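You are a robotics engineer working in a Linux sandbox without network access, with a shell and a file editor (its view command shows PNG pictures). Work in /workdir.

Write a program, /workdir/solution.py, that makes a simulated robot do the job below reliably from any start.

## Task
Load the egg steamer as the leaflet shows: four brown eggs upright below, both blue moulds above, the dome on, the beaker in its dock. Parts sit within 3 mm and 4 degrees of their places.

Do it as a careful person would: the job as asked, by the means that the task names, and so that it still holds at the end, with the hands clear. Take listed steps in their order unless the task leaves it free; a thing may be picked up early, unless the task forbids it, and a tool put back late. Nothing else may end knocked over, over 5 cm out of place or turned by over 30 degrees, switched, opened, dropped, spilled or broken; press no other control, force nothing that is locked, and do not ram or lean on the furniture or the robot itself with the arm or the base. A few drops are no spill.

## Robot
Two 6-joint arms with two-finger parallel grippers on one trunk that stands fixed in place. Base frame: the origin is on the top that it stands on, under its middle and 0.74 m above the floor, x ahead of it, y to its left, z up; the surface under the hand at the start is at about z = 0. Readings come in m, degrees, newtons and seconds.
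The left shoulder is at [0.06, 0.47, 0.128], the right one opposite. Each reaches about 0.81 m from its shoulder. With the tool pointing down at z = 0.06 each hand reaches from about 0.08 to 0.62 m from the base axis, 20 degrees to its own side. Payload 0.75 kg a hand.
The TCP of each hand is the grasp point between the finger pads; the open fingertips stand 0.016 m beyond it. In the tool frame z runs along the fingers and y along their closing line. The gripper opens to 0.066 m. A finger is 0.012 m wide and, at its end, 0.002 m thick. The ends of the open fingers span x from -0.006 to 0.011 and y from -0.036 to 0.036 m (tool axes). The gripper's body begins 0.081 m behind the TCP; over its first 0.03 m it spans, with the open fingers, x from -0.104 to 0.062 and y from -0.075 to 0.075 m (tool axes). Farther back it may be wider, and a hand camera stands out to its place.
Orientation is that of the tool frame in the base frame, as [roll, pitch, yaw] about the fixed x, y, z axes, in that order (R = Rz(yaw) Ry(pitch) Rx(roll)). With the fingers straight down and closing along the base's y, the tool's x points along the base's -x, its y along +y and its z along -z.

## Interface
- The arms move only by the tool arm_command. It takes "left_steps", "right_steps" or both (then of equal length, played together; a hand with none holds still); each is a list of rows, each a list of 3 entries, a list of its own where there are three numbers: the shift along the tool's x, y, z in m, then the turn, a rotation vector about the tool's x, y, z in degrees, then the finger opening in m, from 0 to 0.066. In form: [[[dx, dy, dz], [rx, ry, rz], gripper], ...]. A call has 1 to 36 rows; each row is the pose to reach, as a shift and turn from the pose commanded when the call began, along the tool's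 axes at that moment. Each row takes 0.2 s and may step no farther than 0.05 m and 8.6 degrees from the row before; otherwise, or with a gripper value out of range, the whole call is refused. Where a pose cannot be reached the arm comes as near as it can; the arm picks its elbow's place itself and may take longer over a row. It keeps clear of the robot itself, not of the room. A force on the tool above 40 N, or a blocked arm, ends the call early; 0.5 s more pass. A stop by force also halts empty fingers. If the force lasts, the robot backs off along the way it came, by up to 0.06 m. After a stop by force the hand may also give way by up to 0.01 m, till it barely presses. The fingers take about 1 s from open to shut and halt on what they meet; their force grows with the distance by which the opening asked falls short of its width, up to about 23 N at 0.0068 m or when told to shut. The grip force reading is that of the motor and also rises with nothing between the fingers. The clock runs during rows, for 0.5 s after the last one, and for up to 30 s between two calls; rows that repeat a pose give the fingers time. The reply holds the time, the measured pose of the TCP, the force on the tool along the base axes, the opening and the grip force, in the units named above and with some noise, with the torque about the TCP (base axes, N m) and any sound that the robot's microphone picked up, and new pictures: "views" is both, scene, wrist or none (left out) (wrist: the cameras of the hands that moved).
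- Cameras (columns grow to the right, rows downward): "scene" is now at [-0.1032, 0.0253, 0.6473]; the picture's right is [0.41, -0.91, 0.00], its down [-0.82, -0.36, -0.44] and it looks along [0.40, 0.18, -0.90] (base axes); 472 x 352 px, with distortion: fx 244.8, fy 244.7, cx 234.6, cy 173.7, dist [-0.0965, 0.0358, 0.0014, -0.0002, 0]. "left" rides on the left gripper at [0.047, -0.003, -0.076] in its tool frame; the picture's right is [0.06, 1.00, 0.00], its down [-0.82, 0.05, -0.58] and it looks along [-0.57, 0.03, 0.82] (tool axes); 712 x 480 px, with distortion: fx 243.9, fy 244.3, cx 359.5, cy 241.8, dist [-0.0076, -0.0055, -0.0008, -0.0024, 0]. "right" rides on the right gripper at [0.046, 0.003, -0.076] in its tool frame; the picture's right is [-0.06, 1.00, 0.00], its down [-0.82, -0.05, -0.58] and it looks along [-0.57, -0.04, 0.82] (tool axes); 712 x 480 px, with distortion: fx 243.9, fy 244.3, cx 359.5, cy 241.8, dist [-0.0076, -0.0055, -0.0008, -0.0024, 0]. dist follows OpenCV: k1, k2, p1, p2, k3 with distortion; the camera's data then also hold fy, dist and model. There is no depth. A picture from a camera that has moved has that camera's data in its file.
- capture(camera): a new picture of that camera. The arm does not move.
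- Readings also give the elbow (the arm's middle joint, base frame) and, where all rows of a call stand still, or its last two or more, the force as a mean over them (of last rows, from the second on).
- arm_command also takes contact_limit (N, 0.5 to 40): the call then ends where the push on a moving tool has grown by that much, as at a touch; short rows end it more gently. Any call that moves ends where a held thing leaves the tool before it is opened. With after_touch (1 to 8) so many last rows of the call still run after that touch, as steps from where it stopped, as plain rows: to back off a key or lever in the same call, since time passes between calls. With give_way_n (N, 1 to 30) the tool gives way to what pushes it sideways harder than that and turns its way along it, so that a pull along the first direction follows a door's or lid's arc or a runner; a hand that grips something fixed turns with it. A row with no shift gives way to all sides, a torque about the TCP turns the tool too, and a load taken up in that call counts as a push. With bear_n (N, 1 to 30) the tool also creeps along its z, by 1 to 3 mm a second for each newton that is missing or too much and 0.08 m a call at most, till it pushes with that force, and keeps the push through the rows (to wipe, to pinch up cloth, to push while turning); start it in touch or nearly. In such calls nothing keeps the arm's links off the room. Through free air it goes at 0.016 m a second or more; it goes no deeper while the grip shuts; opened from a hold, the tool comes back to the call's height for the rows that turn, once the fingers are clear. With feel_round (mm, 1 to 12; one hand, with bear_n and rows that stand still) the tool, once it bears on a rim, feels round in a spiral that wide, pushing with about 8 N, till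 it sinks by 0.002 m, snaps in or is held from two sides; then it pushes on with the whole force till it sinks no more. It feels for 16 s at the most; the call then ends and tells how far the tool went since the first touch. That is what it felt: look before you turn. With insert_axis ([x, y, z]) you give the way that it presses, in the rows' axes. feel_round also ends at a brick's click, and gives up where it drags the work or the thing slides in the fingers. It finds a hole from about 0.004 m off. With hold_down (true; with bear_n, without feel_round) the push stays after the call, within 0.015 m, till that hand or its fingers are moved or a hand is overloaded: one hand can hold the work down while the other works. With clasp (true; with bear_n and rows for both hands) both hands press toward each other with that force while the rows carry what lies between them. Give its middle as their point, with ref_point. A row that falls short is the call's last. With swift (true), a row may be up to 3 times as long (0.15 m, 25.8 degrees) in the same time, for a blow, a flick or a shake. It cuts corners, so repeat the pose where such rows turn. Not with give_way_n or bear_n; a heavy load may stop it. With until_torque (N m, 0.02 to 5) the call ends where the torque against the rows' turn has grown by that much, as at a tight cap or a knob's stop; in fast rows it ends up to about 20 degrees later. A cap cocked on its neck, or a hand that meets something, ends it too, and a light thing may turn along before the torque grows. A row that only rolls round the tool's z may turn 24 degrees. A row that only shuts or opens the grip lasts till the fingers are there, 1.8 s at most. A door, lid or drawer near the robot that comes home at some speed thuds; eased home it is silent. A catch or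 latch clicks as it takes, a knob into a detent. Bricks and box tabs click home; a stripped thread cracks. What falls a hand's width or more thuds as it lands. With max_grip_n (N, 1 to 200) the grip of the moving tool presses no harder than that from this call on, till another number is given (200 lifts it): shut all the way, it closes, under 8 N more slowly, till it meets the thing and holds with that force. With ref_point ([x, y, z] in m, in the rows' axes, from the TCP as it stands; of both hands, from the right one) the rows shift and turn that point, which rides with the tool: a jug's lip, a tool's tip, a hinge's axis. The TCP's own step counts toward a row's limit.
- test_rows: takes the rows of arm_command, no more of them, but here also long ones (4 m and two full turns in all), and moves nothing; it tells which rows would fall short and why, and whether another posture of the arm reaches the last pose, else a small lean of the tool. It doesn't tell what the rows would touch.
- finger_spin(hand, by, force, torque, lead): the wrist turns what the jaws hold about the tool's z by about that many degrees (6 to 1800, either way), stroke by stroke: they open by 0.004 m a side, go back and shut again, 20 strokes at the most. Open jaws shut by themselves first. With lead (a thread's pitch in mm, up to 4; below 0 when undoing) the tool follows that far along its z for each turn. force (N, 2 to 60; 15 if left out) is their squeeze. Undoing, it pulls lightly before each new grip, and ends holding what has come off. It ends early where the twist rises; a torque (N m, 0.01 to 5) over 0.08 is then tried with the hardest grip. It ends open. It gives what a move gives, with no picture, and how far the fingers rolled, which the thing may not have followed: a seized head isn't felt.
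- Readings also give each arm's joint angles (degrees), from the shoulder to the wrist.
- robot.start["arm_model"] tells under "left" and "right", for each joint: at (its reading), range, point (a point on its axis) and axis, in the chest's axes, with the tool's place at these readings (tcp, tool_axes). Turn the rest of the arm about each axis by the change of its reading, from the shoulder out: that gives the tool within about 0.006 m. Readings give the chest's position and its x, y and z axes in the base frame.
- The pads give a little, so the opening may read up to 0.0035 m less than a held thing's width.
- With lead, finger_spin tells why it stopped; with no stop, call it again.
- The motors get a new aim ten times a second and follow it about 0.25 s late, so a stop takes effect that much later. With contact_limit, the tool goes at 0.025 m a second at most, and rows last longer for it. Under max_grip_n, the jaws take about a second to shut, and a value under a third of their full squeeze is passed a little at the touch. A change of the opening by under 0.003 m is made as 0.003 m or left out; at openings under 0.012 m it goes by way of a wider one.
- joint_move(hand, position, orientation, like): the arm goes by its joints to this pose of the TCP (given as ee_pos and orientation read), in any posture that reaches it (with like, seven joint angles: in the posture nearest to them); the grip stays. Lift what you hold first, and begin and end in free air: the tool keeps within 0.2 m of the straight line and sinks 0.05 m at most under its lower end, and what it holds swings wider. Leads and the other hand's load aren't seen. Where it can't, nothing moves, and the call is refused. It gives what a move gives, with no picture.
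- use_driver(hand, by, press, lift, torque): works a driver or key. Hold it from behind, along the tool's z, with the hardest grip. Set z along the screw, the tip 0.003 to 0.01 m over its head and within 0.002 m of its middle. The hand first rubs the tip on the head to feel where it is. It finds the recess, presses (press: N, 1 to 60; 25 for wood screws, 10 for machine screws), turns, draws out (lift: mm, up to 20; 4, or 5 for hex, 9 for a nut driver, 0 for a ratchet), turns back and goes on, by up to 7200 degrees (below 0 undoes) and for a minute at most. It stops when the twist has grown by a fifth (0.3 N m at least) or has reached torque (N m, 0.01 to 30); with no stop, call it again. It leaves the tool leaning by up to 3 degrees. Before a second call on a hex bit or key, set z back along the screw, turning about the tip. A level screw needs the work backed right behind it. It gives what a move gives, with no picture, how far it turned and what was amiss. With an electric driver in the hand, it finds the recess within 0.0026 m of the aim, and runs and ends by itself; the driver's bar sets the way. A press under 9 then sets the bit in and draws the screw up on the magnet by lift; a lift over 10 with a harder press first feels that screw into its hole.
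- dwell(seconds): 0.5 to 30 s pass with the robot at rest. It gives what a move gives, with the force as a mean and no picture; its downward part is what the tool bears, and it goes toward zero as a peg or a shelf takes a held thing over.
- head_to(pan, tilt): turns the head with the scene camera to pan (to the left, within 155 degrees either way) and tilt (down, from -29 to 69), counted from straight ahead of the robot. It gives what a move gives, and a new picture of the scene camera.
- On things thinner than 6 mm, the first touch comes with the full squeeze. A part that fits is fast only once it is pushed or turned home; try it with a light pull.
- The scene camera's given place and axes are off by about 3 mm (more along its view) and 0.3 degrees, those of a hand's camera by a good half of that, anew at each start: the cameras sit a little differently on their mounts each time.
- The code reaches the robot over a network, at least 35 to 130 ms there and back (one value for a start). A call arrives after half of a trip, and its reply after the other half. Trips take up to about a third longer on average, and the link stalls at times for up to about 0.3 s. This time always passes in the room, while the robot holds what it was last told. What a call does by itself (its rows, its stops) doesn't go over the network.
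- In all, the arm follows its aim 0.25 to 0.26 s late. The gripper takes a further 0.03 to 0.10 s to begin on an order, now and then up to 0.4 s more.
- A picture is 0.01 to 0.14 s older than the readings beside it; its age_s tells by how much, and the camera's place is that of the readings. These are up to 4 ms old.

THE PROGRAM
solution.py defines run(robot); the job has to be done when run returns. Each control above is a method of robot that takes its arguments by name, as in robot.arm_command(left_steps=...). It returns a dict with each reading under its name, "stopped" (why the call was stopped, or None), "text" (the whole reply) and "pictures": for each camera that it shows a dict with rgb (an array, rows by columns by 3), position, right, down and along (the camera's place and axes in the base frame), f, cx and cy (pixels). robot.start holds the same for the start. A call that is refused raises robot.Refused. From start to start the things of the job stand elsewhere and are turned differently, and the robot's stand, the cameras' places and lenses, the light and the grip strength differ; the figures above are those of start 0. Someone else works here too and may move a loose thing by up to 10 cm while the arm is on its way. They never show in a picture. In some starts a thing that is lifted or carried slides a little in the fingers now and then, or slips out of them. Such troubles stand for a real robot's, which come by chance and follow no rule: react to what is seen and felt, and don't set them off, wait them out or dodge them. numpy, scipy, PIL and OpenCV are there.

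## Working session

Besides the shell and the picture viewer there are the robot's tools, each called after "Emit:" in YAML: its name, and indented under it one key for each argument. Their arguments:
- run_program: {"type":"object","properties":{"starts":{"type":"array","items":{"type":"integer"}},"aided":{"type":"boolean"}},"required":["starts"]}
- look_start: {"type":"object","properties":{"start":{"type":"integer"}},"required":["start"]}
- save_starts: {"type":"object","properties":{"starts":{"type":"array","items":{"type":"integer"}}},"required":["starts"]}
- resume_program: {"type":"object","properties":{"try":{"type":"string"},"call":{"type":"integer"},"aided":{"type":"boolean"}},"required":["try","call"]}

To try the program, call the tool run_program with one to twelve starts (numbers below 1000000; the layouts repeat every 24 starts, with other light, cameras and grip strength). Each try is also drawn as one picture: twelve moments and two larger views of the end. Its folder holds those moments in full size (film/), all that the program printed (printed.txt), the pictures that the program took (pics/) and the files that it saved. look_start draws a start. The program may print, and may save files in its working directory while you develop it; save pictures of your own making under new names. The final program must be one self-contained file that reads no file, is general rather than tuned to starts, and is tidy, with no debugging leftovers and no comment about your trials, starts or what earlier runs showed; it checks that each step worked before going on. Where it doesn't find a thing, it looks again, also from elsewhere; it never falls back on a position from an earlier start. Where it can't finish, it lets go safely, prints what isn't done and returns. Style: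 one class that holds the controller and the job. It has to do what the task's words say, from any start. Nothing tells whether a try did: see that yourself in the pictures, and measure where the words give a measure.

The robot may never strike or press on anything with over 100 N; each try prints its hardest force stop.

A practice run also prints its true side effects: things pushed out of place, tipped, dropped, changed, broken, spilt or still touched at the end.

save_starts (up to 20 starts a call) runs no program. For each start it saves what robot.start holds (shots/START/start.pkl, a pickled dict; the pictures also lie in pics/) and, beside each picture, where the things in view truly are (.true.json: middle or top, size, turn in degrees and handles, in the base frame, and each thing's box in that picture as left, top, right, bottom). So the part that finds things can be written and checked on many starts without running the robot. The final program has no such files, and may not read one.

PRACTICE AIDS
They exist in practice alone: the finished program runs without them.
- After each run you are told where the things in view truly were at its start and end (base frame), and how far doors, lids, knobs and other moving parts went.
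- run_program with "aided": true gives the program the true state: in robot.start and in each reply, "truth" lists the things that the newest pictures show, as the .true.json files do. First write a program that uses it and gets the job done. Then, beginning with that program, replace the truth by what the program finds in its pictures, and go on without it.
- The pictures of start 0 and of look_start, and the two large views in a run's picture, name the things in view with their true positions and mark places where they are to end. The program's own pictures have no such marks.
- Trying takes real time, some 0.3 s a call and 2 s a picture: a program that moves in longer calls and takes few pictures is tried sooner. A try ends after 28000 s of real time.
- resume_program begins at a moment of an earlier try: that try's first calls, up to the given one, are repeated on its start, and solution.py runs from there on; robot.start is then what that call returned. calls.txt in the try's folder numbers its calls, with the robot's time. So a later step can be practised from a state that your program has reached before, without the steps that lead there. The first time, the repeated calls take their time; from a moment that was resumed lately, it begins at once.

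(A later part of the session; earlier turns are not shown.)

View /workdir/v/a.png

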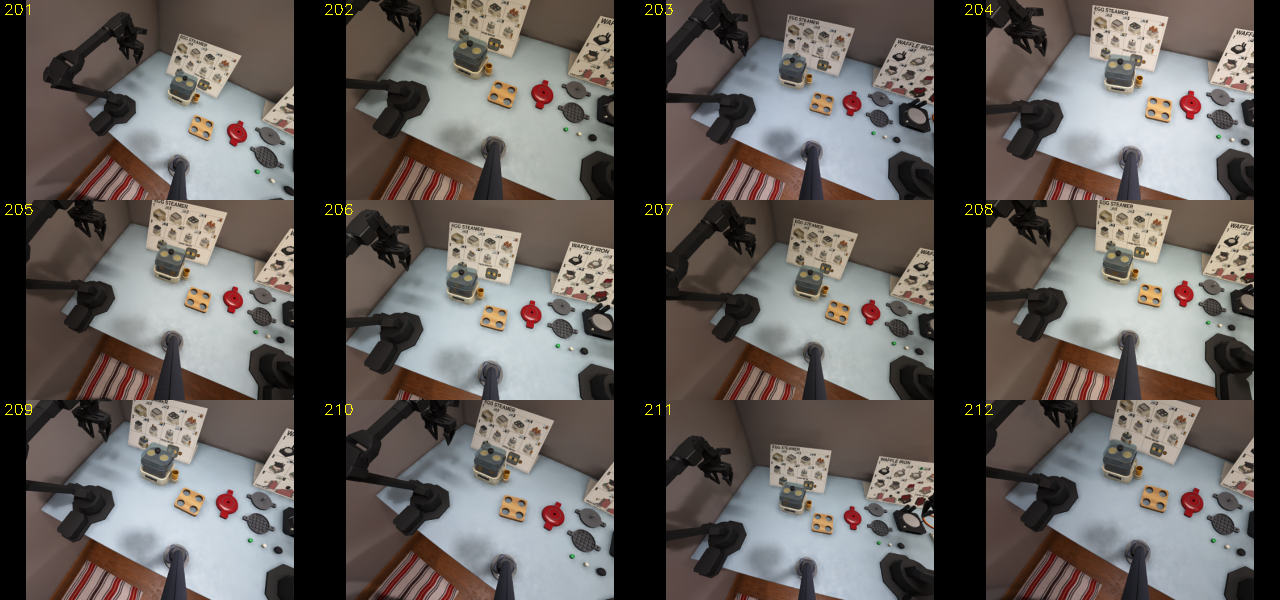

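```bash
cd /workdir && ls -la solution.py dev/sol.py && cmp solution.py dev/sol.py && echo same && python3 -m py_compile solution.py && echo compiles && wc -l solution.py && grep -nE "truth|open\(|imwrite|pickle|np\.load|np\.save|\.true|DEBUG|debug" solution.py | head; grep -nE "^class |^def |^import |^from " solution.py; ls -dt */ | head -20
```

```text
-rw-r--r-- 1 agent agent 113845 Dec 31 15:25 dev/sol.py
-rw-r--r-- 1 agent agent 113845 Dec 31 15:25 solution.py
same
compiles
2078 solution.py
11:import itertools
12:from types import SimpleNamespace as Record
14:import cv2
15:import numpy as np
16:from scipy.spatial.transform import Rotation
25:def about(axis, angle):
37:def frame(position=(0, 0, 0), rotation=np.eye(3)):
46:def spin(angle):
50:def raised(pose, height):
54:def upward(pose, height):
59:def sideways(start, goal):
63:def arc(start, goal, turn, bulge=0.0, spacing=0.015):
74:def cheapest_lanes(spots, tolls):
86:def inverse(pose):
91:def moved(pose, points):
96:def pose_of(twist):
101:def twist_of(pose):
105:def heading(pose):
109:def lean(pose):
113:def wrapped(angle, period=2 * np.pi):
117:def length(vectors):
121:def unit(vectors):
125:def grid(*axes):
129:def adjoint(pose):
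135:def seen_from(pose, covariance):
141:def spread(shift, turn, rise=None, tilt=None):
155:def links_of(model, chest):
165:def chain(links, joints):
178:def joints_for(links, tool):
192:def within_reach(links, path, left_limit):
203:def within_limits(links, path):
210:def pointing(yaw, pitch=0.0):
215:def weight_torques(links, joints, load=0.0):
257:def outline(half_x, half_y, corner, z, at=(0, 0), step=5.0):
271:def disc(radius):
275:def rim(size, z, tint, facing=ALL_ROUND, at=(0, 0)):
281:def body(levels, tint):
286:def solid(size, bottom, top, wall=SOLID, at=(0, 0)):
291:def patch(colour, points, weight=1.0):
296:def ring(size, z, at=(0, 0)):
300:def edges(rims=(), bodies=()):
304:def shape(near, far=None, solids=(), glass=(), patches=(), period=0.0, mass=0.05, nod=0.0, lying=()):
338:def leaflet_points(across, heights):
440:def block_distances(blocks, points):
446:def distance_from(blocks, points):
456:def hidden_by(blocks, points, eye, margin):
469:def hand_bodies(gap):
479:def hand_points(gap):
498:def camera_as_read(picture):
503:def view_of(picture):
512:def project(view, points):
524:def cells(view, pixels):
530:def in_sight(view, pixels):
535:def mask_bodies(view, bodies, border):
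544:def silhouette(points, eye):
559:def unblocked(points, eye, blockers):
567:def visible_edges(view, model, pose, blockers):
585:def edge_normals(view, pose, points, ways):
593:def edge_offsets(view, pixels, normals, tints, reach):
613:def fit_edges(view, model, pose, guess, doubt, blockers, reaches=(3, 2, 1.5, 1.5)):
640:def fit_bias(view, model, pose):
652:def edge_map(view):
672:def likely_poses(view, model, guess, doubt, blockers, count=4):
707:def best_fit(view, model, guess, doubt, blockers, wide, hints=()):
716:def colour_maps(view, camera):
737:def colour_scores(view, camera, model, poses):
747:def colour_candidates(view, camera, model, spots, count):
803:def on_table(pose):
807:def is_delicate(thing):
812:def is_unsure(thing):
817:def among(thing, things):
821:def middle_of(thing):
825:def about_middle(thing, pose, covariance):
830:def in_grip(thing, pose, deviations):
836:def slanted(thing, angle):
842:def goal_at(pose, seat=None, drop=0.0, slant=0.0):
848:def lying_at(thing, spot):
854:def release_of(thing, goal):
859:def easiest(ways):
863:def grip(height, depth, width, slack, force, pitches, tilt=1.5, press=2.5, sway=2.0, tipping=0.0):
885:def step(kind, host, places, height, entry, over=0, drops=(0,), slants=()):
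907:class SteamerLoader:
2077:def run(robot):
__pycache__/
tools/
runs/
dev/
v/
shots/
pics/
start0/
```

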